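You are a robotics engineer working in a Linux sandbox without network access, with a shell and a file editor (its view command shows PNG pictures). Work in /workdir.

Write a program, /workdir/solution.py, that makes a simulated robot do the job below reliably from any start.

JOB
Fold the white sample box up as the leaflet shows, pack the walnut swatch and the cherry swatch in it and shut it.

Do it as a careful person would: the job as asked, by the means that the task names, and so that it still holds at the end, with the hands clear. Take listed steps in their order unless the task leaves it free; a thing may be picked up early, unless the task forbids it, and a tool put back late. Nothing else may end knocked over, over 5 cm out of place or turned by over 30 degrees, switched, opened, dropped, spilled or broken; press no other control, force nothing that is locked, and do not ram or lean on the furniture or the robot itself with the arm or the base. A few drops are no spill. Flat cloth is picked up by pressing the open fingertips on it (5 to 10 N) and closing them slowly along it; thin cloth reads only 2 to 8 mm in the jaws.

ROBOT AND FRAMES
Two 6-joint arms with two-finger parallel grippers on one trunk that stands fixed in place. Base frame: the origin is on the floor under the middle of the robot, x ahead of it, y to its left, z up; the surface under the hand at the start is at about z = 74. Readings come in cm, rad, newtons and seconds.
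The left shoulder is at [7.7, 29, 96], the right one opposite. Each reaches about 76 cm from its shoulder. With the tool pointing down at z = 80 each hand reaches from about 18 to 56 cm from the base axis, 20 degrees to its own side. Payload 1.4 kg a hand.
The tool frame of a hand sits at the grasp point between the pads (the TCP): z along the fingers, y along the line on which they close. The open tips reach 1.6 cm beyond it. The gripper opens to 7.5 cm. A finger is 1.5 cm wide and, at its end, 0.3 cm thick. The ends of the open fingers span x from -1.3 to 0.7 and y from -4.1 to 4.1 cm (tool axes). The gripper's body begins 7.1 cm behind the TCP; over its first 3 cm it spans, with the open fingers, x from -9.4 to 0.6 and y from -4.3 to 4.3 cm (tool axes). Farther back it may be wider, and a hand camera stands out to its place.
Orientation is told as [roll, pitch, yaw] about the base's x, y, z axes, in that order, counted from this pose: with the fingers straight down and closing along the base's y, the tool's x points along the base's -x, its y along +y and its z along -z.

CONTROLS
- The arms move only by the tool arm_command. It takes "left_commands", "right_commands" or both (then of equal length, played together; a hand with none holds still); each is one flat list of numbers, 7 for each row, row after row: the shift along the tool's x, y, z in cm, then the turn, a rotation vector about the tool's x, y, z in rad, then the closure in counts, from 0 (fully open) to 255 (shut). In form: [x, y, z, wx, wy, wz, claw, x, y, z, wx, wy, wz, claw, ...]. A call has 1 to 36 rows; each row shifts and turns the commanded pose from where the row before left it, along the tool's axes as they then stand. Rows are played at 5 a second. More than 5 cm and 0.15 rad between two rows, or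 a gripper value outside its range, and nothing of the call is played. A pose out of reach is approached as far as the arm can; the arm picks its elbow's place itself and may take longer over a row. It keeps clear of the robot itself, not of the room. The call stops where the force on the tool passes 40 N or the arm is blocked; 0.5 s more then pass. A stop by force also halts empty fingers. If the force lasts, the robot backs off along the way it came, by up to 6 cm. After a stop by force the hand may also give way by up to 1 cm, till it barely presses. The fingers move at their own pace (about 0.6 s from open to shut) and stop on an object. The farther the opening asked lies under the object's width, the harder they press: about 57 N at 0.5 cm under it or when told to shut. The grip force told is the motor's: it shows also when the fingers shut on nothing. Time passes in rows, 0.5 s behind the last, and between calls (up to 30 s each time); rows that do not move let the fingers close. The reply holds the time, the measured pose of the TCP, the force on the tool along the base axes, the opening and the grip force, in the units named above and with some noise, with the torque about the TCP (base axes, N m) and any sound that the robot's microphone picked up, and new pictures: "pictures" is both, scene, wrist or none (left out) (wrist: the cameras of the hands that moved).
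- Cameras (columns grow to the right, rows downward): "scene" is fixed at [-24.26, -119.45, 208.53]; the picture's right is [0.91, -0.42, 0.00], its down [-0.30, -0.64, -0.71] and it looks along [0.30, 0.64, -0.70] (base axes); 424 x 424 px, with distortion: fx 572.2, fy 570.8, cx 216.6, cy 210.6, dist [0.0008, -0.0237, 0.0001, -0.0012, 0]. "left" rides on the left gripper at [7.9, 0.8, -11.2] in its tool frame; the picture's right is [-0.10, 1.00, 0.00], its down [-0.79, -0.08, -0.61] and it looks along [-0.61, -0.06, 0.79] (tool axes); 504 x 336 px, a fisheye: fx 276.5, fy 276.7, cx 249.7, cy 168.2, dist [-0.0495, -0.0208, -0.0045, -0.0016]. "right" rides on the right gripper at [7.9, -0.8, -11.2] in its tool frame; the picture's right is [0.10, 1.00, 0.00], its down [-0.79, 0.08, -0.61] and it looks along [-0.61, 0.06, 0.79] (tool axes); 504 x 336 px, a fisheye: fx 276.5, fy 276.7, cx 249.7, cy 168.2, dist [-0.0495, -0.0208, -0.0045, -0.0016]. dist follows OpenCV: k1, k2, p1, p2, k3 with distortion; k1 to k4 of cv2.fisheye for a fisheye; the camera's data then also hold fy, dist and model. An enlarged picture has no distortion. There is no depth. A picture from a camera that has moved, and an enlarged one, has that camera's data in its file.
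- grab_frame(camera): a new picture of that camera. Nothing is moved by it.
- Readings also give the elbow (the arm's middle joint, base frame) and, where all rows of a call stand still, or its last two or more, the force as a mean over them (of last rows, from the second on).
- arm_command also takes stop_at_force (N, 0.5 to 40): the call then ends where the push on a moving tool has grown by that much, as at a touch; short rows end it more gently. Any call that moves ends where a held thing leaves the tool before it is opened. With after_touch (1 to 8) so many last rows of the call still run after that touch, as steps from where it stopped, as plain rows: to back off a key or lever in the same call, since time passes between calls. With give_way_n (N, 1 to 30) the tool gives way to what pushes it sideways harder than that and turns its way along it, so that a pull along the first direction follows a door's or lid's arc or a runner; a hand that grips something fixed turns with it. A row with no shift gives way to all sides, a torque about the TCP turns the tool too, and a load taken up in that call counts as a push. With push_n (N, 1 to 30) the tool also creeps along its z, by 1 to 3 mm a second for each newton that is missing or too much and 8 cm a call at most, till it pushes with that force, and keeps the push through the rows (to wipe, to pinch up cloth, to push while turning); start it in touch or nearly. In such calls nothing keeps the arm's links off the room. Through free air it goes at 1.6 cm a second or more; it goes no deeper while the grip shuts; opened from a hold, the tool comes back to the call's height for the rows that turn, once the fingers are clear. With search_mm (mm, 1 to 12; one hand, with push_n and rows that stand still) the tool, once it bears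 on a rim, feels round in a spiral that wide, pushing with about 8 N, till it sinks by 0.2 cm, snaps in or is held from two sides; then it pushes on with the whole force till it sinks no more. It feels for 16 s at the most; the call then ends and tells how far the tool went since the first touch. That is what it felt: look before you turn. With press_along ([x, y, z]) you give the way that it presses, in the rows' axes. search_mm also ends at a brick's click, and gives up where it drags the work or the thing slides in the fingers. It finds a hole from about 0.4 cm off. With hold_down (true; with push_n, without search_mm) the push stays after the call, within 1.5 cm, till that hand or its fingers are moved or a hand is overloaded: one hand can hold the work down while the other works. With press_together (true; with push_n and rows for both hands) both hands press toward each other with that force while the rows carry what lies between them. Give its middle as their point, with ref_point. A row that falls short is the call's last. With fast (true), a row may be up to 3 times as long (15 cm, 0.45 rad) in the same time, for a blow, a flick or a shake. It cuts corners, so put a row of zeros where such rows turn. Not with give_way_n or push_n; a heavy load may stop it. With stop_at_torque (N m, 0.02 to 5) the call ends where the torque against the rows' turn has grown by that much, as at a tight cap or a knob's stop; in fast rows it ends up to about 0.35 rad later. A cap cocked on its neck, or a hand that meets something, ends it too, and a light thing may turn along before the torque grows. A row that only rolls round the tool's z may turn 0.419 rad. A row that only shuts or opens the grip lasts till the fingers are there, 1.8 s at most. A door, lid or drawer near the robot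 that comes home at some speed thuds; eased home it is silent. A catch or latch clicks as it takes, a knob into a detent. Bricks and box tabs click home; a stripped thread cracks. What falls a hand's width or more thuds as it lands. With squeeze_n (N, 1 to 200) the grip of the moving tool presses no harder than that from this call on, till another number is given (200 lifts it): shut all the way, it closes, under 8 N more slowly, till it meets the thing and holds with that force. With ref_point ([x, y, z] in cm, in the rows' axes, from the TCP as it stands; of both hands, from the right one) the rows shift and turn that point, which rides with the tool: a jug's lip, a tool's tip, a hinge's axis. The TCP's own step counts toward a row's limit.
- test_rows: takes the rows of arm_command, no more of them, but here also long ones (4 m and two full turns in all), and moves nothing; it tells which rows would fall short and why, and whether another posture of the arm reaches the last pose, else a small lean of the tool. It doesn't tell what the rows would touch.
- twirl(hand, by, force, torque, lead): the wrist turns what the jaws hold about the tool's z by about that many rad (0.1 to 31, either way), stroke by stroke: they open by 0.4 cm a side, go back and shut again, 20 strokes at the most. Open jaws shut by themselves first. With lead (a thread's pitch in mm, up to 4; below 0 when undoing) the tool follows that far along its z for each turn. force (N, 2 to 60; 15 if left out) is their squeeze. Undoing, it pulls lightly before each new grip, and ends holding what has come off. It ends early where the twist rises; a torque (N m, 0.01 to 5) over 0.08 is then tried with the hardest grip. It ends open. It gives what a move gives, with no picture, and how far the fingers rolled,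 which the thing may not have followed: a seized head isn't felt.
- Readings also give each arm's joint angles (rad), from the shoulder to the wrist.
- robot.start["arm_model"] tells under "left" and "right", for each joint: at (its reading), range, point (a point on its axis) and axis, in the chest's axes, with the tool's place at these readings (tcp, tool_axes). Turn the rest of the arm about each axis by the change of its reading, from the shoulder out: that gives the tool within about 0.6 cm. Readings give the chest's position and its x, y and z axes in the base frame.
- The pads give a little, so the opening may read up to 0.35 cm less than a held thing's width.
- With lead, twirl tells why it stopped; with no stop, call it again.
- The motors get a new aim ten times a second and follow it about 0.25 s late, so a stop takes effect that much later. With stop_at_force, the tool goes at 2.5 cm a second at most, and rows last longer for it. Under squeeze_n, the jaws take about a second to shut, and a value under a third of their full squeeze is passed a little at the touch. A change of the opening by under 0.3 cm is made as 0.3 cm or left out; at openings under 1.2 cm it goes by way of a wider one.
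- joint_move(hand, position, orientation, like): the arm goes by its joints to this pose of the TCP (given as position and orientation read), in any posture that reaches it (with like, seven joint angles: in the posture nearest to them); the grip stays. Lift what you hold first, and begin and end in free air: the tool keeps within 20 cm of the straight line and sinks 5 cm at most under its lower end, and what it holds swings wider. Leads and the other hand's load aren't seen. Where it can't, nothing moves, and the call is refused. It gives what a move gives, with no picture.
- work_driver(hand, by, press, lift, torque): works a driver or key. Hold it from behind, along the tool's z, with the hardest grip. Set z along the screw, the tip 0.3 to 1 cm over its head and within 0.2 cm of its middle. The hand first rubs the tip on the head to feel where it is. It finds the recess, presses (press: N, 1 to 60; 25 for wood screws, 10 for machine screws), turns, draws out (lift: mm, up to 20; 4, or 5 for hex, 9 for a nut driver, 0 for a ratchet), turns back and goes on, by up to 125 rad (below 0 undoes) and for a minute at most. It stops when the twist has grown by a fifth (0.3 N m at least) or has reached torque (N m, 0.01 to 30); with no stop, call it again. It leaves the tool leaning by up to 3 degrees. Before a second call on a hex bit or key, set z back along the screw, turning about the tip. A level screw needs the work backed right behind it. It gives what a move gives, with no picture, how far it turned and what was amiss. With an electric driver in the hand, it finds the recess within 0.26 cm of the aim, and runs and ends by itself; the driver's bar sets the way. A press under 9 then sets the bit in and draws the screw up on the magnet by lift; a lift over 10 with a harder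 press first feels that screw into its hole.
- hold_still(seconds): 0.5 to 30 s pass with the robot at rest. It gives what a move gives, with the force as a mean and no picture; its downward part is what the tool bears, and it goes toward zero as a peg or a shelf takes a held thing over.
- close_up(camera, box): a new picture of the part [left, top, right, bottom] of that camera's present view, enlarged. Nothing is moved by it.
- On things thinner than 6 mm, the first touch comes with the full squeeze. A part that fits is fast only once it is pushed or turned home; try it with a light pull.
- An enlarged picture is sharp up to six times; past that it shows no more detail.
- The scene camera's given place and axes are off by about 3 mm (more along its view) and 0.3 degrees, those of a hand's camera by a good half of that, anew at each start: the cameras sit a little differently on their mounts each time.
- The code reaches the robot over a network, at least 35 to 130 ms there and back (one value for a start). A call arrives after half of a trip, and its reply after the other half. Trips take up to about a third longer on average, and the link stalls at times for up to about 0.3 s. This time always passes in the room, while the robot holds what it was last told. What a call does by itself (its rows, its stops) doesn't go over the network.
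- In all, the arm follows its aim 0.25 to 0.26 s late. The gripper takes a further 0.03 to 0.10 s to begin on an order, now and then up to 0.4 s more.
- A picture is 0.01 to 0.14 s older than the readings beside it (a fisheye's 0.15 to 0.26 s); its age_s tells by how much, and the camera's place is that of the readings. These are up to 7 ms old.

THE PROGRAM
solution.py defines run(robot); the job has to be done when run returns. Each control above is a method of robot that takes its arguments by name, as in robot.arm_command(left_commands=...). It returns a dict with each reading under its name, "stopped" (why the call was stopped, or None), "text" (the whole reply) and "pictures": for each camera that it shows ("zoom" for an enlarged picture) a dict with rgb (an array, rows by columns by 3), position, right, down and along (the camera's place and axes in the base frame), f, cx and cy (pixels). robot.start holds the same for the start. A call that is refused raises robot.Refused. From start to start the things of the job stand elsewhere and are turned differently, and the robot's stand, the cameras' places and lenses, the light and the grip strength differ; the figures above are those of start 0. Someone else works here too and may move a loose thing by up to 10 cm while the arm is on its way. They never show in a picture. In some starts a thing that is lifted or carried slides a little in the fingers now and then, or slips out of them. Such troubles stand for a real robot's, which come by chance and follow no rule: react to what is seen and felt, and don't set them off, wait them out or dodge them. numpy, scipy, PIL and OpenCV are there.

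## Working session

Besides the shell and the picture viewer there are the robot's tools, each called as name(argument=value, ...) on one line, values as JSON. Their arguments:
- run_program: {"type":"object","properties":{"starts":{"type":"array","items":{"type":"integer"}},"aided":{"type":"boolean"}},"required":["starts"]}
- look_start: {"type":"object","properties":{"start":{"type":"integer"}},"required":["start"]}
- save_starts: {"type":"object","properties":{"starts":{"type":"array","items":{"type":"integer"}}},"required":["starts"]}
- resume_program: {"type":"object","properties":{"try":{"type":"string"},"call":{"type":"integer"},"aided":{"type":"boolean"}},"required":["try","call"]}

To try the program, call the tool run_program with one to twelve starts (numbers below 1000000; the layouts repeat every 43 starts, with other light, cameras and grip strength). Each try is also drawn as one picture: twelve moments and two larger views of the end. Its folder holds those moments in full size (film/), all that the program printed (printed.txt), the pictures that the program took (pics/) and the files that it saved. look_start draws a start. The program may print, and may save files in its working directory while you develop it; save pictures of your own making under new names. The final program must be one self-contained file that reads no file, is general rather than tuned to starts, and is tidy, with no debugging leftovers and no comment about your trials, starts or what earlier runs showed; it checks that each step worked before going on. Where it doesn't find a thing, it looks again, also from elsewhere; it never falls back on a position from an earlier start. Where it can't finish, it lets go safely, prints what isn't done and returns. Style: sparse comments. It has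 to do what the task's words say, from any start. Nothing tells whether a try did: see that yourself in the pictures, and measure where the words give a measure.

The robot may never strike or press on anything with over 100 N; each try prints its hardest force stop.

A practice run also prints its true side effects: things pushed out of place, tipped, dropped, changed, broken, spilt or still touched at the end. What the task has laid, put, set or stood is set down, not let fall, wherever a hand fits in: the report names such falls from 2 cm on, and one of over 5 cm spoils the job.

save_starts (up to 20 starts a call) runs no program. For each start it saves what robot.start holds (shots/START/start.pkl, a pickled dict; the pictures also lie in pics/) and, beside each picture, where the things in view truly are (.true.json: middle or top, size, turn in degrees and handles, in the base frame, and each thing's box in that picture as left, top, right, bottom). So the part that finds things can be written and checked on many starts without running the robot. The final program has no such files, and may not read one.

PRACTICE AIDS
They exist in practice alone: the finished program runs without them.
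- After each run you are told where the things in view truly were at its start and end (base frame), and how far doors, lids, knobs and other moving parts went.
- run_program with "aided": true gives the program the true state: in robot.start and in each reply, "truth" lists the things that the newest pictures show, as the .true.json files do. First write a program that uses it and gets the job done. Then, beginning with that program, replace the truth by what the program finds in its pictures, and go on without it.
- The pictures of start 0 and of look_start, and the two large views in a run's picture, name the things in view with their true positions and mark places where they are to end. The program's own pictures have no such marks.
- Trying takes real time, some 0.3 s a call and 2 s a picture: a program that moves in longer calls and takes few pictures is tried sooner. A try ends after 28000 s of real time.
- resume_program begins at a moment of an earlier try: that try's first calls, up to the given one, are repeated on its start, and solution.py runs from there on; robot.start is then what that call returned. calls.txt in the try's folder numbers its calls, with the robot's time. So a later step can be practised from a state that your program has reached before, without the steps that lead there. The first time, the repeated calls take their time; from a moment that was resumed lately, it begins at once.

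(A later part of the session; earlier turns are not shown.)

```bash
cd /workdir && wc -l src/*.py && cat src/00_head.py src/10_blank.py src/20_arm.py
```

```text
    67 src/00_head.py
   174 src/10_blank.py
   157 src/20_arm.py
   176 src/30_see.py
   128 src/35_find.py
   195 src/40_cell.py
   148 src/50_plan.py
   299 src/60_strokes.py
    92 src/65_tasks.py
    70 src/70_hands.py
   252 src/75_eyes.py
   174 src/78_move.py
   256 src/80_job.py
  2188 total
"""Folds the sample box from its flat blank, packs the two swatches and shuts the lid.

Lengths are in cm, forces in N. The box frame has its origin under the middle of the base, u towards
the far side wall, v towards the lid and z up.
"""
import re
from collections import Counter, namedtuple
from contextlib import suppress
from copy import deepcopy
from itertools import product

import cv2
import numpy as np
from scipy.spatial.transform import Rotation

rad, deg, norm = np.radians, np.degrees, np.linalg.norm
U, V, Z = np.eye(3)
HANDS = ('left', 'right')


class Trouble(Exception):
    pass


def skew(a):
    return np.array([[0, -a[2], a[1]], [a[2], 0, -a[0]], [-a[1], a[0], 0]])


def rv(w):
    angle = norm(w)
    K = skew(np.asarray(w) / max(angle, 1e-12))
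    return np.eye(3) + np.sin(angle) * K + (1 - np.cos(angle)) * K @ K


def rvec(R):
    return Rotation.from_matrix(R).as_rotvec()


def turn(axis, degrees):
    return rv(rad(degrees) * np.asarray(axis, float))


def cross(a, b):
    return a[..., [1, 2, 0]] * b[..., [2, 0, 1]] - a[..., [2, 0, 1]] * b[..., [1, 2, 0]]


def dot(a, b):
    return np.sum(a * b, -1)


def unit(a):
    return a / (norm(a, axis=-1, keepdims=True) + 1e-12)


def heading(degrees):
    return np.array([np.cos(rad(degrees)), np.sin(rad(degrees)), 0])


def bearing(a):
    return deg(np.arctan2(a[1], a[0]))


def down(yaw=0, lean=0, towards=0):
    """Tool pointing down with its body towards yaw, then leant so that the fingers point towards a heading."""
    return turn(heading(towards - 90), lean) @ turn(Z, yaw) @ np.diag([-1.0, 1.0, -1.0])


# The blank

CARD = 0.3


def mirrored(half):
    return half + [(-u, v) for u, v in half[::-1]]


def blank_panels():
    """name: parent, a point of the crease, the way the panel lies from it, its convex outlines."""
    tabs = [[(s * 3.9, -18.18), (s * 7.0, -18.18), (s * 7.2, -17.88), (s * 3.7, -17.88)] for s in (1, -1)]
    panels = {
        'base': (None, (0, 0), (1, 0), [mirrored([(9.65, -8.16), (9.65, 8.17)])]),
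        'front': ('base', (0, -8.16), (0, -1), [mirrored([(9.8, -12.86), (9.8, -8.16)])]),
        'top': ('front', (0, -12.86), (0, -1), [mirrored([(9.45, -13.54), (9.45, -12.86)])]),
        'inner': ('top', (0, -13.54), (0, -1), [mirrored([(9.25, -17.88), (9.45, -13.54)])] + tabs),
        'back': ('base', (0, 8.17), (0, 1), [mirrored([(9.65, 8.17), (9.65, 12.87)])]),
        'lid': ('back', (0, 12.87), (0, 1), [mirrored([(9.2, 12.87), (9.2, 28.13)])]),
        'tuck': ('lid', (0, 28.13), (0, 1), [mirrored([(8.7, 28.13), (7.5, 32.0)])])}
    for s, at in ((1, 'far '), (-1, 'near ')):
        for name, parent, crease, way, shape in (
                ('side', 'base', (9.65, 0), (s, 0), [(9.65, -7.82), (14.37, -7.82), (14.37, 7.82), (9.65, 7.82)]),
                ('front ear', at + 'side', (0, -7.82), (0, -1),
                 [(10.03, -7.82), (10.03, -13.64), (13.22, -13.64), (14.22, -11.6), (14.22, -7.82)]),
                ('back ear', at + 'side', (0, 7.82), (0, 1),
                 [(10.03, 7.82), (14.22, 7.82), (14.22, 11.3), (13.22, 13.3), (10.03, 13.3)]),
                ('wing', 'lid', (9.2, 0), (s, 0),
                 [(9.2, 13.45), (9.95, 13.65), (10.75, 14.15), (11.5, 15.0), (12.3, 16.15), (13.1, 17.8), (13.1, 26.0),
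                  (9.2, 27.45)])):
            panels[at + name] = (parent, (s * crease[0], crease[1]), way, [[(s * u, v) for u, v in shape]])
    return panels


def borders(shape):
    """Start, direction, length and outward normal of each side of a convex outline."""
    start = np.array(shape, float)
    step = np.roll(start, -1, 0) - start
    out = unit(step)[:, ::-1] * [1, -1]
    return start, unit(step), norm(step, axis=1), out * np.sign(out[0] @ (start[0] - start.mean(0)))


BLANK = blank_panels()
NAMES = list(BLANK)
PIECES = [(i, *borders(shape)) for i, name in enumerate(NAMES) for shape in BLANK[name][3]]
CREASE = np.array([[*BLANK[name][1], CARD / 2] for name in NAMES])
WAY = np.array([[*BLANK[name][2], 0.0] for name in NAMES])
HINGE = cross(WAY, Z)
PARENT = [None] + [NAMES.index(BLANK[name][0]) for name in NAMES[1:]]


def carried():
    """[i, j] tells whether panel j swings with the crease of panel i."""
    below = np.eye(len(NAMES), dtype=bool)
    for i in range(len(NAMES) - 1, 0, -1):
        below[PARENT[i]] |= below[i]
    return below


def joined(points):
    return np.any([(points @ out.T - dot(start, out) < 0.02).all(1) for _, start, _, _, out in PIECES], 0)


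def outline(step=0.4):
    """Samples along all borders: panel, point, outward normal, and whether the border is a crease."""
    rows = []
    for i, *sides in PIECES:
        for start, way, length, out in zip(*sides):
            n = max(1, int(length / step))
            points = start + ((np.arange(n) + 0.5) / n * length)[:, None] * way
            rows += [[i, *p, CARD / 2, *out, 0, crease] for p, crease in zip(points, joined(points + 0.05 * out))]
    rows = np.array(rows)
    return rows[:, 0].astype(int), rows[:, 1:4], rows[:, 4:7], rows[:, 7] > 0


def prism(i, start, way, length, out):
    """The planes that bound a piece, and which of them are cut edges."""
    cut = ~joined(start + way * length[:, None] / 2 + 0.05 * out)
    return i, np.vstack([np.pad(out, ((0, 0), (0, 1))), Z, -Z]), np.r_[dot(start, out), CARD, 0], np.r_[cut, False, False]


CARRIED, PRISMS = carried(), [prism(*piece) for piece in PIECES]
PRISMS += [(0, np.vstack([np.eye(3), -np.eye(3)]), np.array([u + 1.8, -7.3, CARD + 0.01, 1.8 - u, 7.7, 0]), np.ones(6, bool))
           for u in (-5.45, 5.45)]  # the slots for the tabs
EDGE_PANEL, EDGE_POINT, EDGE_OUT, EDGE_JOINED = outline()
RIM, EVERY = np.flatnonzero(~EDGE_JOINED)[::3], np.ones(len(NAMES), bool)


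class Shape:
    """The blank with its base at (B, c) and its creases at the given angles."""

    def __init__(self, B, c, angles):
        self.R, self.t = np.empty((len(NAMES), 3, 3)), np.empty((len(NAMES), 3))
        self.R[0], self.t[0], self.angles = B, c, angles
        for i in range(1, len(NAMES)):
            j = PARENT[i]
            self.R[i] = self.R[j] @ rv(angles[i] * HINGE[i])
            self.t[i] = self.t[j] + (self.R[j] - self.R[i]) @ CREASE[i]

    def angle(self, name):
        return deg(self.angles[NAMES.index(name)])

    def folded(self, folds):
        angles = [rad(folds[name]) if name in folds else a for name, a in zip(NAMES, self.angles)]
        return Shape(self.R[0], self.t[0], angles)

    def at(self, name, u, v, z=CARD / 2):
        i = NAMES.index(name)
        return self.R[i] @ [u, v, z] + self.t[i]

    def flat(self):
        """The panels that lie on the table."""
        return [name for name, R, t in zip(NAMES, self.R, self.t) if R[2, 2] > 0.99 and abs(t[2] - self.t[0, 2]) < 2]

    def axes(self, name):
        return self.R[NAMES.index(name)]

    def edge(self, idx, face):
        """Points on one face of the card, and the outward and face normals there."""
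        R = self.R[EDGE_PANEL[idx]]
        local = EDGE_POINT[idx] + np.multiply.outer(face, Z) * CARD / 2
        return (np.einsum('nij,nj->ni', R, local) + self.t[EDGE_PANEL[idx]],
                np.einsum('nij,nj->ni', R, EDGE_OUT[idx]), R[:, :, 2])

    def cast(self, eye, rays, panels=EVERY, behind=(np.inf, False)):
        """How far each ray runs till it meets one of these panels, and whether it meets a cut edge there."""
        first, cut = (np.broadcast_to(value, len(rays)).copy() for value in behind)
        for i, normals, offsets, cuts in PRISMS:
            if panels[i]:
                normals = normals @ self.R[i].T
                speed = normals @ rays.T
                reach = (offsets - normals @ (eye - self.t[i]))[:, None] / (speed + 1e-12)
                enter = np.where(speed < 0, reach, 0)
                last = enter.max(0)
                met = np.flatnonzero((last < np.where(speed < 0, first, reach).min(0)) & (last > 0))
                first[met], cut[met] = last[met], cuts[enter[:, met].argmax(0)]
        return first, cut

    def seen(self, eye, blur=0.006):
        """Border samples that show white card against wood or a cut edge: index, face, and the way to the brown side."""
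        idx, face = np.tile(np.arange(len(EDGE_POINT)), 2), np.repeat([1, -1], len(EDGE_POINT))
        P, out, up = self.edge(idx, face)
        ray, distance = unit(P - eye), norm(P - eye, axis=1)
        across = unit(cross(ray, cross(up, out)))
        (a, cut_a), (b, cut_b) = (self.cast(eye, ray + side * blur * across) for side in (1, -1))
        white_a, white_b = np.isfinite(a) & ~cut_a, np.isfinite(b) & ~cut_b
        across *= np.where(white_a, -1, 1)[:, None]
        bare = (face * dot(ray, up) < 0) | (dot(ray, out) < -0.2) & (face * dot(across, up) < 0) & ~EDGE_JOINED[idx]
        keep = bare & (white_a != white_b) & (np.minimum(a, b) > distance - 0.8)
        return idx[keep], face[keep], across[keep]

    def insight(self, eye, target, names):
        """How well the angles of these creases can be told apart by a camera that looks at a point."""
        idx, face, brown = self.seen(eye, 0.008)
        points = self.edge(idx, face)[0]
        within = unit(points - eye) @ unit(target - eye) > 0.83
        swings = np.array([dot(cross(self.R[i] @ HINGE[i], points - self.R[i] @ CREASE[i] - self.t[i]), brown)
                           * CARRIED[i, EDGE_PANEL[idx]] * within for i in map(NAMES.index, names)])
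        return np.linalg.slogdet(20 * np.eye(len(names)) + swings @ swings.T)[1] / len(names)

    def differs(self, other):
        return norm(self.edge(RIM, 0 * RIM)[0] - other.edge(RIM, 0 * RIM)[0], axis=1).max() > 0.9

    def gap(self, balls, skip=()):
        """Least distance from any of the balls to the card."""
        best = np.inf
        for i, start, _, _, out in PIECES:
            if NAMES[i] not in skip:
                p = (balls[..., :3] - self.t[i]) @ self.R[i]
                beside = np.maximum((p[..., :2] @ out.T - dot(start, out)).max(-1), 0)
                best = np.minimum(best, (np.hypot(beside, p[..., 2] - CARD / 2) - CARD / 2 - balls[..., 3]).min(-1))
        return best


# The arms

SERVO = np.array([80, 80, 80, 10, 10, 10]) * 100.0  # N cm per rad
FLEX = rad([0.12, 0.05, 0.05, 0.3, 0.35, 0.5]) / 100  # rad per N cm
OPEN = 7.5
TIP = np.array([0.15, 0, 1.6])
WRIST = np.array([-4.4, 0, -16.62])
LINKS = [3.8] * 3 + [4.3] * 7 + [4.5]  # radii of the balls from the wrist to the elbow


def hand_balls():
    """Balls (x, y, z, r) that cover the shut hand in its tool frame, and the finger that each moves with."""
    balls = []
    for s in (-1, 1):
        for t in np.linspace(0, 1, 6):
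            balls.append((0.4 + 0.3 * t, s * (0.1 + 1.5 * t), 1.3 - 6.4 * t, 0.35 + 0.7 * t, s))
            balls.append((-0.2 - 6.7 * t, s * (0.1 + 1.8 * t), 1.3 - 5.9 * t, 0.35 + 0.8 * t, s))
    balls += [(x, y, -6.9, 1.1, 0) for x in (-9.2, -4.4, 0.4) for y in (-5.7, -1.9, 1.9, 5.7)]
    balls += [(-4.4, 0, z, 3.0, 0) for z in (-11, -14, -16.5)]
    balls += [(3.5, 0, -12.2, 1.2, 0), (6.3, 0, -12.2, 1.2, 0), (9.3, 0, -11.9, 2.3, 0)]
    return np.array(balls)


HAND = hand_balls()
FINGERS = HAND[:, 4] != 0
ZERO = np.zeros(3)


class Step(namedtuple('Step', 'at R point width force torque', defaults=(TIP, OPEN, ZERO, ZERO))):
    """A point of the tool at a place, with the load that the hand exerts there; may hold arrays of them."""

    @property
    def tcp(self):
        return self.at - dot(self.R, self.point[..., None, :])

    def raised(self, height):
        return Step(self.at + height * Z, self.R, self.point, self.width)

    def moved(self, R, t):
        return Step(self.at @ R.T + t, R @ self.R, self.point, self.width, self.force @ R.T, self.torque @ R.T)


def lowest(R):
    """The corner of the fingertip that meets the table first."""
    return TIP - 0.55 * np.clip(R[2, 0] * 10, -1, 1) * U


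def with_radii(middles, radii):
    return np.concatenate([middles, np.broadcast_to(np.reshape(radii, (-1, 1)), middles.shape[:-1] + (1,))], -1)


def hand_at(p, R, width):
    local = HAND[:, :3] + np.multiply.outer(np.divide(width, 2), np.outer(HAND[:, 4], V))
    return with_radii(local @ np.swapaxes(R, -1, -2) + p[..., None, :], HAND[:, 3])


def read_pose(reply, hand):
    R = Rotation.from_euler('xyz', reply[hand + '_orientation']).as_matrix() @ down()
    return np.array(reply[hand + '_position'], float), R


class Arm:
    """Kinematics and state of one arm. Joint angles are true ones: the reading plus self.offset."""

    def __init__(self, start, hand):
        model = start['arm_model'][hand]
        chest, origin = np.array(start['chest axes'], float).T, np.array(start['chest position'], float)
        self.hand = hand
        self.side = 1 if hand == 'left' else -1
        self.joints = [i for i, a in enumerate(model['axis']) if norm(a) > 0.5]
        self.home, self.range = np.array(model['at'])[self.joints], np.array(model['range'])[self.joints]
        self.point = np.array(model['point'])[self.joints] @ chest.T + origin
        self.axis = unit(np.array(model['axis'])[self.joints] @ chest.T)
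        self.K = np.array([skew(a) for a in self.axis])
        self.tcp = chest @ model['tcp'] + origin
        self.tool = Rotation.from_matrix(chest @ np.array(model['tool_axes']).T).as_matrix()
        p, R, points, _ = self.fk(np.array([0, 0, 0, 0, np.pi / 2, 0]))
        self.links = np.diff(np.vstack([points[:4], p + R @ WRIST]) @ [1j, 0, 1])
        self.range[2, 0] = 0.3 - np.angle(self.links[2] / self.links[1])
        self.offset, self.claw, self.holding, self.load, self.adrift = np.zeros(6), 0, None, np.zeros((0, 4)), False
        self.read(start)
        self.aim, self.aim_pose = self.reading, read_pose(start, hand)

    def read(self, reply):
        self.reading = np.array(reply[self.hand + '_joint angles'])[self.joints]
        self.width = reply[self.hand + '_gripper_width']
        self.force = np.array(reply[self.hand + '_wrist_force'])

    @property
    def q(self):
        return self.reading + self.offset - (self.aim - self.reading) * SERVO * FLEX

    def fk(self, q):
        """TCP, tool axes, and a point and the direction of each joint's axis."""
        d = (q - self.home)[..., None, None]
        steps = np.eye(3) + np.sin(d) * self.K + (1 - np.cos(d)) * (self.K @ self.K)
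        R, t = np.eye(3), np.zeros(3)
        points, axes = np.empty(q.shape + (3,)), np.empty(q.shape + (3,))
        for i in range(6):
            points[..., i, :], axes[..., i, :] = R @ self.point[i] + t, R @ self.axis[i]
            R = R @ steps[..., i, :, :]
            t = points[..., i, :] - R @ self.point[i]
        return R @ self.tcp + t, R @ self.tool, points, axes

    def where(self, point=TIP):
        p, R = self.fk(self.q)[:2]
        return p + R @ point

    def ik(self, p, R):
        """Joint angles for a pose, elbow up; a pose out of reach gives a straight elbow."""
        shoulder, upper, lower, last = self.links
        wrist = p + R @ WRIST - self.point[0]
        radial = unit(wrist * [1, 1, 0])
        lateral = cross(Z, radial)
        axis = unit(cross(R[..., 2], lateral))
        pitch = (np.arctan2(dot(axis, radial), axis[..., 2]) + np.pi / 2) % (2 * np.pi)
        span = wrist[..., 2] + 1j * dot(wrist, radial) - shoulder - last * np.exp(1j * pitch)
        cosine = (abs(span) ** 2 - abs(upper) ** 2 - abs(lower) ** 2) / (2 * abs(upper * lower))
        elbow = np.arccos(np.clip(cosine, -1, 1)) - np.angle(lower / upper)
        lift = np.angle(span / (upper + lower * np.exp(1j * elbow)))
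        return np.stack([-self.side * np.arctan2(wrist[..., 1], wrist[..., 0]), lift, elbow, pitch - lift - elbow,
                         np.arccos(np.clip(-self.side * dot(R[..., 2], lateral), -1, 1)),
                         self.side * np.arctan2(-dot(R[..., 1], axis), -dot(R[..., 0], axis))], -1)

    def margin(self, q):
        """Distance in rad to the nearest joint limit."""
        return np.minimum(q - self.offset - self.range[:, 0], self.range[:, 1] - q + self.offset).min(-1)

    def solve(self, step):
        """Joint angles for a step, and those to aim at, so that the soft joints exert its load there."""
        q = self.ik(step.tcp, step.R)
        _, _, points, axes = self.fk(q)
        moment = cross(step.at[..., None, :] - points, step.force[..., None, :]) + step.torque[..., None, :]
        return q, q + dot(axes, moment) * (1 / SERVO + FLEX)

    def balls(self, q, width=None):
        p, R, points, axes = self.fk(q)
        elbow, wrist, fifth = (points[..., i, :] for i in (2, 3, 4))
        knee = elbow - 5.8 * cross(axes[..., 2, :], unit(wrist - elbow))
        motor = fifth + 3.1 * self.side * axes[..., 4, :]
        links = np.stack([*np.linspace(wrist, motor, 3), *np.linspace(knee, wrist, 7), elbow], -2)
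        load = self.load[:, :3] @ np.swapaxes(R, -1, -2) + p[..., None, :]
        return np.concatenate([hand_at(p, R, self.width if width is None else width),
                               with_radii(links, LINKS), with_radii(load, self.load[:, 3])], -2)


def ball_gap(A, B):
    """Least gap between the balls A (..., n, 4) and the balls B (m, 4)."""
    squares = dot(A[..., :3], A[..., :3])[..., None] + dot(B[:, :3], B[:, :3]) - 2 * A[..., :3] @ B[:, :3].T
    return ((np.sqrt(np.abs(squares)) - B[:, 3]).min(-1) - A[..., 3]).min(-1)


def block_gap(balls, middle, half, R=np.eye(3)):
    outside = np.abs((balls[..., :3] - middle) @ R) - half
    return (norm(np.maximum(outside, 0), axis=-1) + np.minimum(outside.max(-1), 0) - balls[..., 3]).min(-1)
```

```bash
cd /workdir && cat src/40_cell.py src/50_plan.py
```

```text
# Moving and looking

PLATFORM = np.array([3.65, 0, 82.15]), np.array([13.65, 45, 4.35])
TABLE = 74.0
WIDE, NARROW = [20, 0, 484, 335], [90, 0, 410, 20]  # parts of a hand camera's picture


class Cell:
    """The robot with what it knows of the table."""

    def __init__(self, robot):
        self.robot, self.reply = robot, robot.start
        self.arms = {hand: Arm(robot.start, hand) for hand in HANDS}
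        self.box = Tracker(TABLE)
        self.things, self.swatches, self.top, self.view = {}, [], None, None
        self.clicks, self.doubts = 0, []
        self.random = np.random.default_rng(0)

    @property
    def table(self):
        return self.box.x[2]

    def inland(self, points):
        """How far points lie within the table's edges; under the robot these cannot be seen."""
        start, _, _, out = self.top
        return (dot(start, out) - np.maximum(points[..., :2], [20, -np.inf]) @ out.T).min(-1)

    def shapes(self):
        """The box as it is believed to be, and as it may be instead."""
        shape = self.box.shape()
        return [shape] + [other for other in map(shape.folded, self.doubts) if other.differs(shape)]

    def other(self, arm):
        return self.arms['right' if arm.hand == 'left' else 'left']

    def take(self, reply):
        self.reply = reply
        self.clicks += sum(line.count('click') for line in reply['text'].splitlines() if line.startswith('heard'))
        for arm in self.arms.values():
            arm.read(reply)

    def rows(self, arm, path, pace):
        """Rows, with the aim after each, for a path of (joint angles, opening or None)."""
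        rows, aim, (p, R), claw = [], arm.aim, arm.aim_pose, arm.claw
        for goal, width in path:
            goal, start, first = goal - arm.offset, aim, claw
            last = claw if width is None else 255 * np.clip(1 - width / OPEN, 0, 1)
            ends = [arm.fk(start + f * (goal - start))[:2] for f in np.linspace(0, 1, 5)]
            length = max(max(norm(b[0] - a[0]) / pace, norm(rvec(a[1].T @ b[1])) / min(0.13, pace / 20))
                         for a, b in zip(ends, ends[1:]))
            n = max(1, int(np.ceil(4 * length)))
            for f in np.arange(1, n + 1) / n:
                aim, claw = start + f * (goal - start), first + f * (last - first)
                to, To = arm.fk(aim)[:2]
                rows.append(([*R.T @ (to - p), *rvec(R.T @ To), round(claw)], aim, (to, To)))
                p, R = to, To
        return rows

    def play(self, paths, pace=4.0, wait=0, **options):
        """Move the arms along their paths together; False if the robot stopped on the way."""
        rows = {arm: self.rows(arm, path, pace) for arm, path in paths.items()}
        n = max(map(len, rows.values())) + wait
        for r in rows.values():
            r += [([0] * 6 + r[-1][0][6:], *r[-1][1:])] * (n - len(r))
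        for i in range(0, n, 36):
            commands = {a.hand + '_commands': [float(x) for row in r[i:i + 36] for x in row[0]] for a, r in rows.items()}
            self.take(self.robot.arm_command(**commands, **options))
            short = 'out of reach' in self.reply['text']
            slipped = re.search(r'row (\d+).*left the tool', self.reply['text'])
            for arm, r in rows.items():
                row, arm.aim, arm.aim_pose = r[i:i + 36][-1]
                arm.claw = row[6]
                if self.reply['stopped'] or short:
                    arm.aim, arm.aim_pose, arm.adrift = arm.reading, read_pose(self.reply, arm.hand), True
            if slipped and not any(len(arm.load) for arm in rows):
                rest = {arm: [(aim + arm.offset, OPEN * (1 - row[6] / 255)) for row, aim, _ in r[i + int(slipped[1]) - 1:]]
                        for arm, r in rows.items()}
                return self.play(rest, pace, **options)
            if self.reply['stopped'] or short:
                return False
        return True

    def resume(self, arm):
        """After a stop the commanded pose is not known exactly; a joint move in free air sets it anew."""
        p, R = arm.aim_pose
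        angles = Rotation.from_matrix(R @ down()).as_euler('xyz')
        with suppress(self.robot.Refused):
            self.take(self.robot.joint_move(hand=arm.hand, position=p.tolist(), orientation=angles.tolist(),
                                            like=list(self.reply[arm.hand + '_joint angles'])))
            arm.adrift = False

    def grip(self, arm, width, wait=2, **options):
        return self.play({arm: [(arm.aim + arm.offset, width)]}, wait=wait, **options)

    def room(self, arm, q, width=None, other=None):
        """Clearance of an arm from the robot itself and from the things that stay where they are."""
        balls = arm.balls(q, width)
        gaps = [block_gap(balls, *block) for block in (PLATFORM, *self.things.values())]
        return np.min(gaps + ([] if other is None else [ball_gap(balls, other)]), 0) - 0.5

    def other_balls(self, arm):
        other = self.other(arm)
        return np.vstack([other.balls(other.q), other.balls(other.aim + other.offset)])

    def route(self, arm, goal, width, caution):
        """A path in joint space whose clearance grows away from its ends by caution cm a rad, or None."""
        shapes, other, start = self.shapes(), self.other_balls(arm), arm.aim + arm.offset

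        def gap(q):
            balls = np.vstack([arm.balls(q, w) for w in {round(arm.width), round(width)}])
            return min(self.room(arm, q, max(width, arm.width), other) + 1, *(shape.gap(balls) for shape in shapes),
                       (balls[:, 2] - balls[:, 3]).min() - self.table)

        ends = [(q, gap(q) - 0.2, min(arm.margin(q) - 0.001, 0.05)) for q in (start, goal)]

        def slack(q):
            if arm.margin(q) < min(m for _, _, m in ends):
                return -1
            return gap(q) - min(2.0, *(g + caution * norm(q - end) for end, g, _ in ends))

        def free(a, b):
            length, gone = norm((b - a) * [55, 55, 45, 28, 24, 12]) + 1e-6, 0
            while gone < length:
                s = slack(a + (b - a) * gone / length)
                if s < 0:
                    return False
                gone += max(0.7, s + 0.7)
            return slack(b) >= 0

        def raised(q, height):
            p, R = arm.fk(q)[:2]
            return arm.ik(p + height * Z, R)

        if free(start, goal):
            return [goal]
        trees = [[(start, None)], [(goal, None)]]
        seeds = [(k, raised(q, h)) for h in (4, 8, 14) for k, q in enumerate((start, goal))]
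        for i in range(250):
            k, q = seeds[i] if i < len(seeds) else (i % 2, None)
            if q is None:
                q = start + self.random.random() * (goal - start) + self.random.normal(0, 0.15 + i / 600, 6)
            near = min(trees[k], key=lambda n: norm(n[0] - q))
            if not free(near[0], q):
                continue
            trees[k].append((q, near))
            across = min(trees[1 - k], key=lambda n: norm(n[0] - q))
            if free(q, across[0]):
                halves = [[], []]
                for half, node in ((halves[k], trees[k][-1]), (halves[1 - k], across)):
                    while node:
                        half.append(node[0])
                        node = node[1]
                path, short = halves[0][::-1] + halves[1], []
                while len(path) > 1:
                    j = next(j for j in range(len(path) - 1, 0, -1) if j == 1 or free(path[0], path[j]))
                    path = path[j:]
                    short.append(path[0])
                return short
        return None

    def travel(self, arm, goal, width=None, wait=1):
        for caution in (4, 1.5, 0):
            if path := self.route(arm, goal, arm.width if width is None else width, caution):
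                break
        else:
            raise Trouble(f'no free way for the {arm.hand} arm')
        if not self.play({arm: [(q, width) for q in path]}, wait=wait):
            raise Trouble(f'the {arm.hand} arm was stopped on its way')
        if arm.adrift:
            self.resume(arm)

    def settle(self, arm, q, within=0.2):
        """Work off what joint friction leaves of a move in free air."""
        goal = arm.fk(q)
        for _ in range(4):
            if norm(arm.where() - goal[0] - goal[1] @ TIP) < within:
                return
            self.play({arm: [(arm.aim + arm.offset + q - arm.q, None)]}, wait=1)

    def snap(self, arm, box=WIDE):
        other = self.other(arm)
        picture = self.robot.close_up(camera=arm.hand, box=box)['pictures']['zoom']
        view = View(picture, other.balls(other.q)[len(HAND):])
        p, R = read_pose(self.reply, arm.hand)
        view.arm, view.q, view.mount = arm, arm.q - arm.offset, (R.T @ (view.eye - p), R.T @ view.M)
        self.box.place(view, self.box.x)
        return view

    def adopt(self, box):
        self.box = box
        for arm in self.arms.values():
            own = box.x[box.own(arm)]
            arm.offset = own[:6] + own[6:12]


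# Planning

BARE, FAIR, GOOD, AMPLE = 0.1, 0.45, 0.9, 1.5  # merits of a plan, about its least clearance
OUTLINE = [0, 12, 24, 27, 32, 35, 36, 38, 41, 42, 44, 49]
FEET = [('base', u, v) for u in (-8, 8) for v in (-7, 7)] + [('lid', u, v) for u in (-6, 6) for v in (15, 25)]


def card_room(steps, shapes, touched):
    """Clearance of the hand from the table and from the raised panels; its fingers may meet the touched ones."""
    balls = hand_at(steps.tcp, steps.R, steps.width)
    room = (balls[..., 2] - balls[..., 3] - shapes[0].t[0, 2])[..., HAND[:, 2] < -2].min((1, 2)) * 2
    for k, shape in shapes.items():
        here, flat = balls[:, k % balls.shape[1]], shape.flat()
        room = np.minimum(room, np.minimum(shape.gap(here[:, ~FINGERS], flat),
                                           shape.gap(here[:, FINGERS], flat + list(touched)) + 0.5))
    return room


def apart(worker, helpers, firm):
    """Gap between a working arm and each helping one; a rough pass leaves the likeliest for a fine one."""
    rough = ball_gap(helpers[0][:, OUTLINE], worker[0, 1::3][:, OUTLINE].reshape(-1, 4))
    near, gaps = np.argsort(-np.minimum(rough - 1.5, firm) - 0.01 * rough)[:20], np.full(len(rough), -1.0)
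    gaps[near] = np.min([ball_gap(b[near], a[::-2].reshape(-1, 4)) for a, b in zip(worker, helpers)], 0) - 0.8
    return gaps


class Task:
    """The ways of doing one stroke. stroke(shape, *option) gives its steps and the creases' angles at each.

    The other hand does the helper's task meanwhile, and comes nearest at that task's step numbered nearest.
    """

    def __init__(self, shape, stroke, options, touched=(), liking=lambda *option: 0, helper=None, nearest=0):
        self.stroke, self.options, self.helper, self.nearest = stroke, list(options), helper, nearest
        strokes = [stroke(shape, *option) for option in self.options]
        shapes = {k: shape.folded(folds) for k, (_, folds) in enumerate(strokes[0]) if folds is not None}
        self.steps = Step(*(np.array([[step[i] for step, _ in s] for s in strokes], float) for i in range(6)))
        self.room = card_room(self.steps, shapes, touched)
        self.liking = np.array([liking(*option) for option in self.options], float)
        if helper:
            room = card_room(Step(*(a[:, :1] for a in helper.steps)), shapes, ())
            helper.room = np.minimum(helper.room, room)

    def way(self, shape, option):
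        return [step for step, _ in self.stroke(shape, *option)]


Plan = namedtuple('Plan', 'merit arm option help')


class Planner(Cell):

    def rate(self, arm, task, R=np.eye(3), t=ZERO):
        """The ways that this arm can take, their merits, and its balls as they stand and as they are commanded."""
        good = np.flatnonzero(task.room > 0)
        steps = Step(*(a[good] for a in task.steps)).moved(R, t)
        q, aim = arm.solve(steps)
        merit = np.minimum(task.room[good], 10 * np.minimum(arm.margin(q), arm.margin(aim)).min(1) - 0.3)
        good, q, aim, width, merit = (a[merit > 0] for a in (good, q, aim, steps.width, merit))
        (p, R), (to, To) = arm.fk(q)[:2], arm.fk(aim)[:2]
        twist = np.arccos(np.minimum((np.sum(R * To, (2, 3)) - 1) / 2, 1))
        strain = np.maximum(norm(to - p, axis=2) / 11.5, twist / 0.35)
        balls = np.stack([arm.balls(q, width), arm.balls(aim, width)])
        room = [8 * (1 - strain), block_gap(balls, *PLATFORM).min(0) - 0.5]
        room += [block_gap(balls[0], *block) - 0.3 for block in self.things.values()]
        return good, np.minimum(np.min(room, (0, 2), initial=AMPLE), merit), balls

    def plan(self, task, R=np.eye(3), t=ZERO, least=0, enough=np.inf):
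        """The best way to do a task, were the box first moved by (R, t)."""
        best, score, helper = Plan(-1, None, None, None), -np.inf, task.helper
        for arm in self.arms.values():
            good, merit, balls = self.rate(arm, task, R, t)
            if helper and merit.max(initial=0) > least:
                ways, firm, bodies = self.rate(self.other(arm), helper, R, t)
                if not len(ways):
                    continue
            for i in np.argsort(-worth(merit, task.liking[good]))[:16]:
                value, liking, option = merit[i], task.liking[good[i]], None
                if value > least and worth(value, liking) > score and helper:
                    both = np.minimum(firm, apart(balls[:, i], bodies[:, :, helper.nearest], firm))
                    j = np.argmax(worth(both, helper.liking[ways]))
                    value, option = min(value, both[j]), helper.options[ways[j]]
                if value > least and worth(value, liking) > score:
                    best, score = Plan(value, arm, task.options[good[i]], option), worth(value, liking)
                if best.merit > enough:
                    return best
        return best

    def stands(self, shape, R, t):
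        """Room that the box would have on the table, were it moved by (R, t)."""
        feet = np.array([shape.at(*foot) for foot in FEET if foot[0] in shape.flat()]) @ R.T + t
        rim = with_radii(shape.edge(RIM, 0 * RIM)[0] @ R.T + t, 0)
        return min(self.inland(feet).min(), *(block_gap(rim, *block) for block in (PLATFORM, *self.things.values())))

    def ease(self, tasks, least, R=np.eye(3), t=ZERO, enough=GOOD):
        """The merit of the hardest of these tasks, or 0 if it is below least."""
        for task in tasks:
            enough = min(enough, self.plan(task, R, t, least, enough).merit)
            if enough < least:
                return 0
        return enough

    def sure_ease(self, tasks, least, centre, way, angle):
        """As ease, for a move of the box that may end a little off."""
        merit = self.ease(tasks, least, *motion(centre, way, angle))
        for x, y, slip in ((1, 1, -3.5), (1, -1, 3.5), (-1, 1, 3.5), (-1, -1, -3.5)):
            if merit > max(least, 0.35):
                merit = 0.35 + self.ease(tasks, max(least - 0.35, BARE), *motion(centre, way + [x, y, 0], angle + slip),
                                         merit - 0.35)
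        return merit * (merit > least)

    def best_move(self, lines):
        """A small shift and turn of the box that brings the first line of tasks well within reach, and more if it can."""
        shape, (*_, yaw), best, score = self.box.shape(), self.box.pose, None, -np.inf
        centre, least = shape.t[0], min(self.stands(shape, np.eye(3), ZERO) - 0.3, 0.8)
        bonus = 0.5 * (len(lines) > 1)
        turns = (np.arange(-45, 76, 15) - yaw + 180) % 360 - 180 if 'lid' in shape.flat() else [0]
        moves = [(np.array([x, y, centre[2]]) - centre, angle)
                 for x, y, angle in product(np.arange(25, 50, 2.), np.arange(-22, 23, 4.), turns)]
        for cost, way, angle in sorted(((norm(w) / 25 + abs(a) / 50, w, a) for w, a in moves), key=lambda m: m[0]):
            if bonus - cost < score:
                break
            if settled(way, angle) or any(self.stands(shape, *motion(centre, f * way, f * angle)) < room
                                          for f, room in ((1, 1.5), (0.75, least), (0.5, least), (0.25, least))):
                continue
            if merit := self.sure_ease(lines[0], max(BARE, GOOD + (score + cost - bonus) / 2.5), centre, way, angle):
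                R, t = motion(centre, way, angle)
                value = 2.5 * (merit - GOOD) - cost + 0.5 * any(self.ease(line, 0.7, R, t, 0.7) for line in lines[1:])
                if value > score:
                    best, score = (way, angle), value
        if best is None:
            raise Trouble('there is no place for the box where both hands reach it')
        return best


def settled(way, angle):
    return norm(way) < 1 and abs(angle) < 3.5


def worth(merit, liking):
    return merit + liking + 3 * np.minimum(merit - 0.6, 0)


def motion(centre, way, angle):
    R = turn(Z, angle)
    return R, centre + way - R @ centre
```

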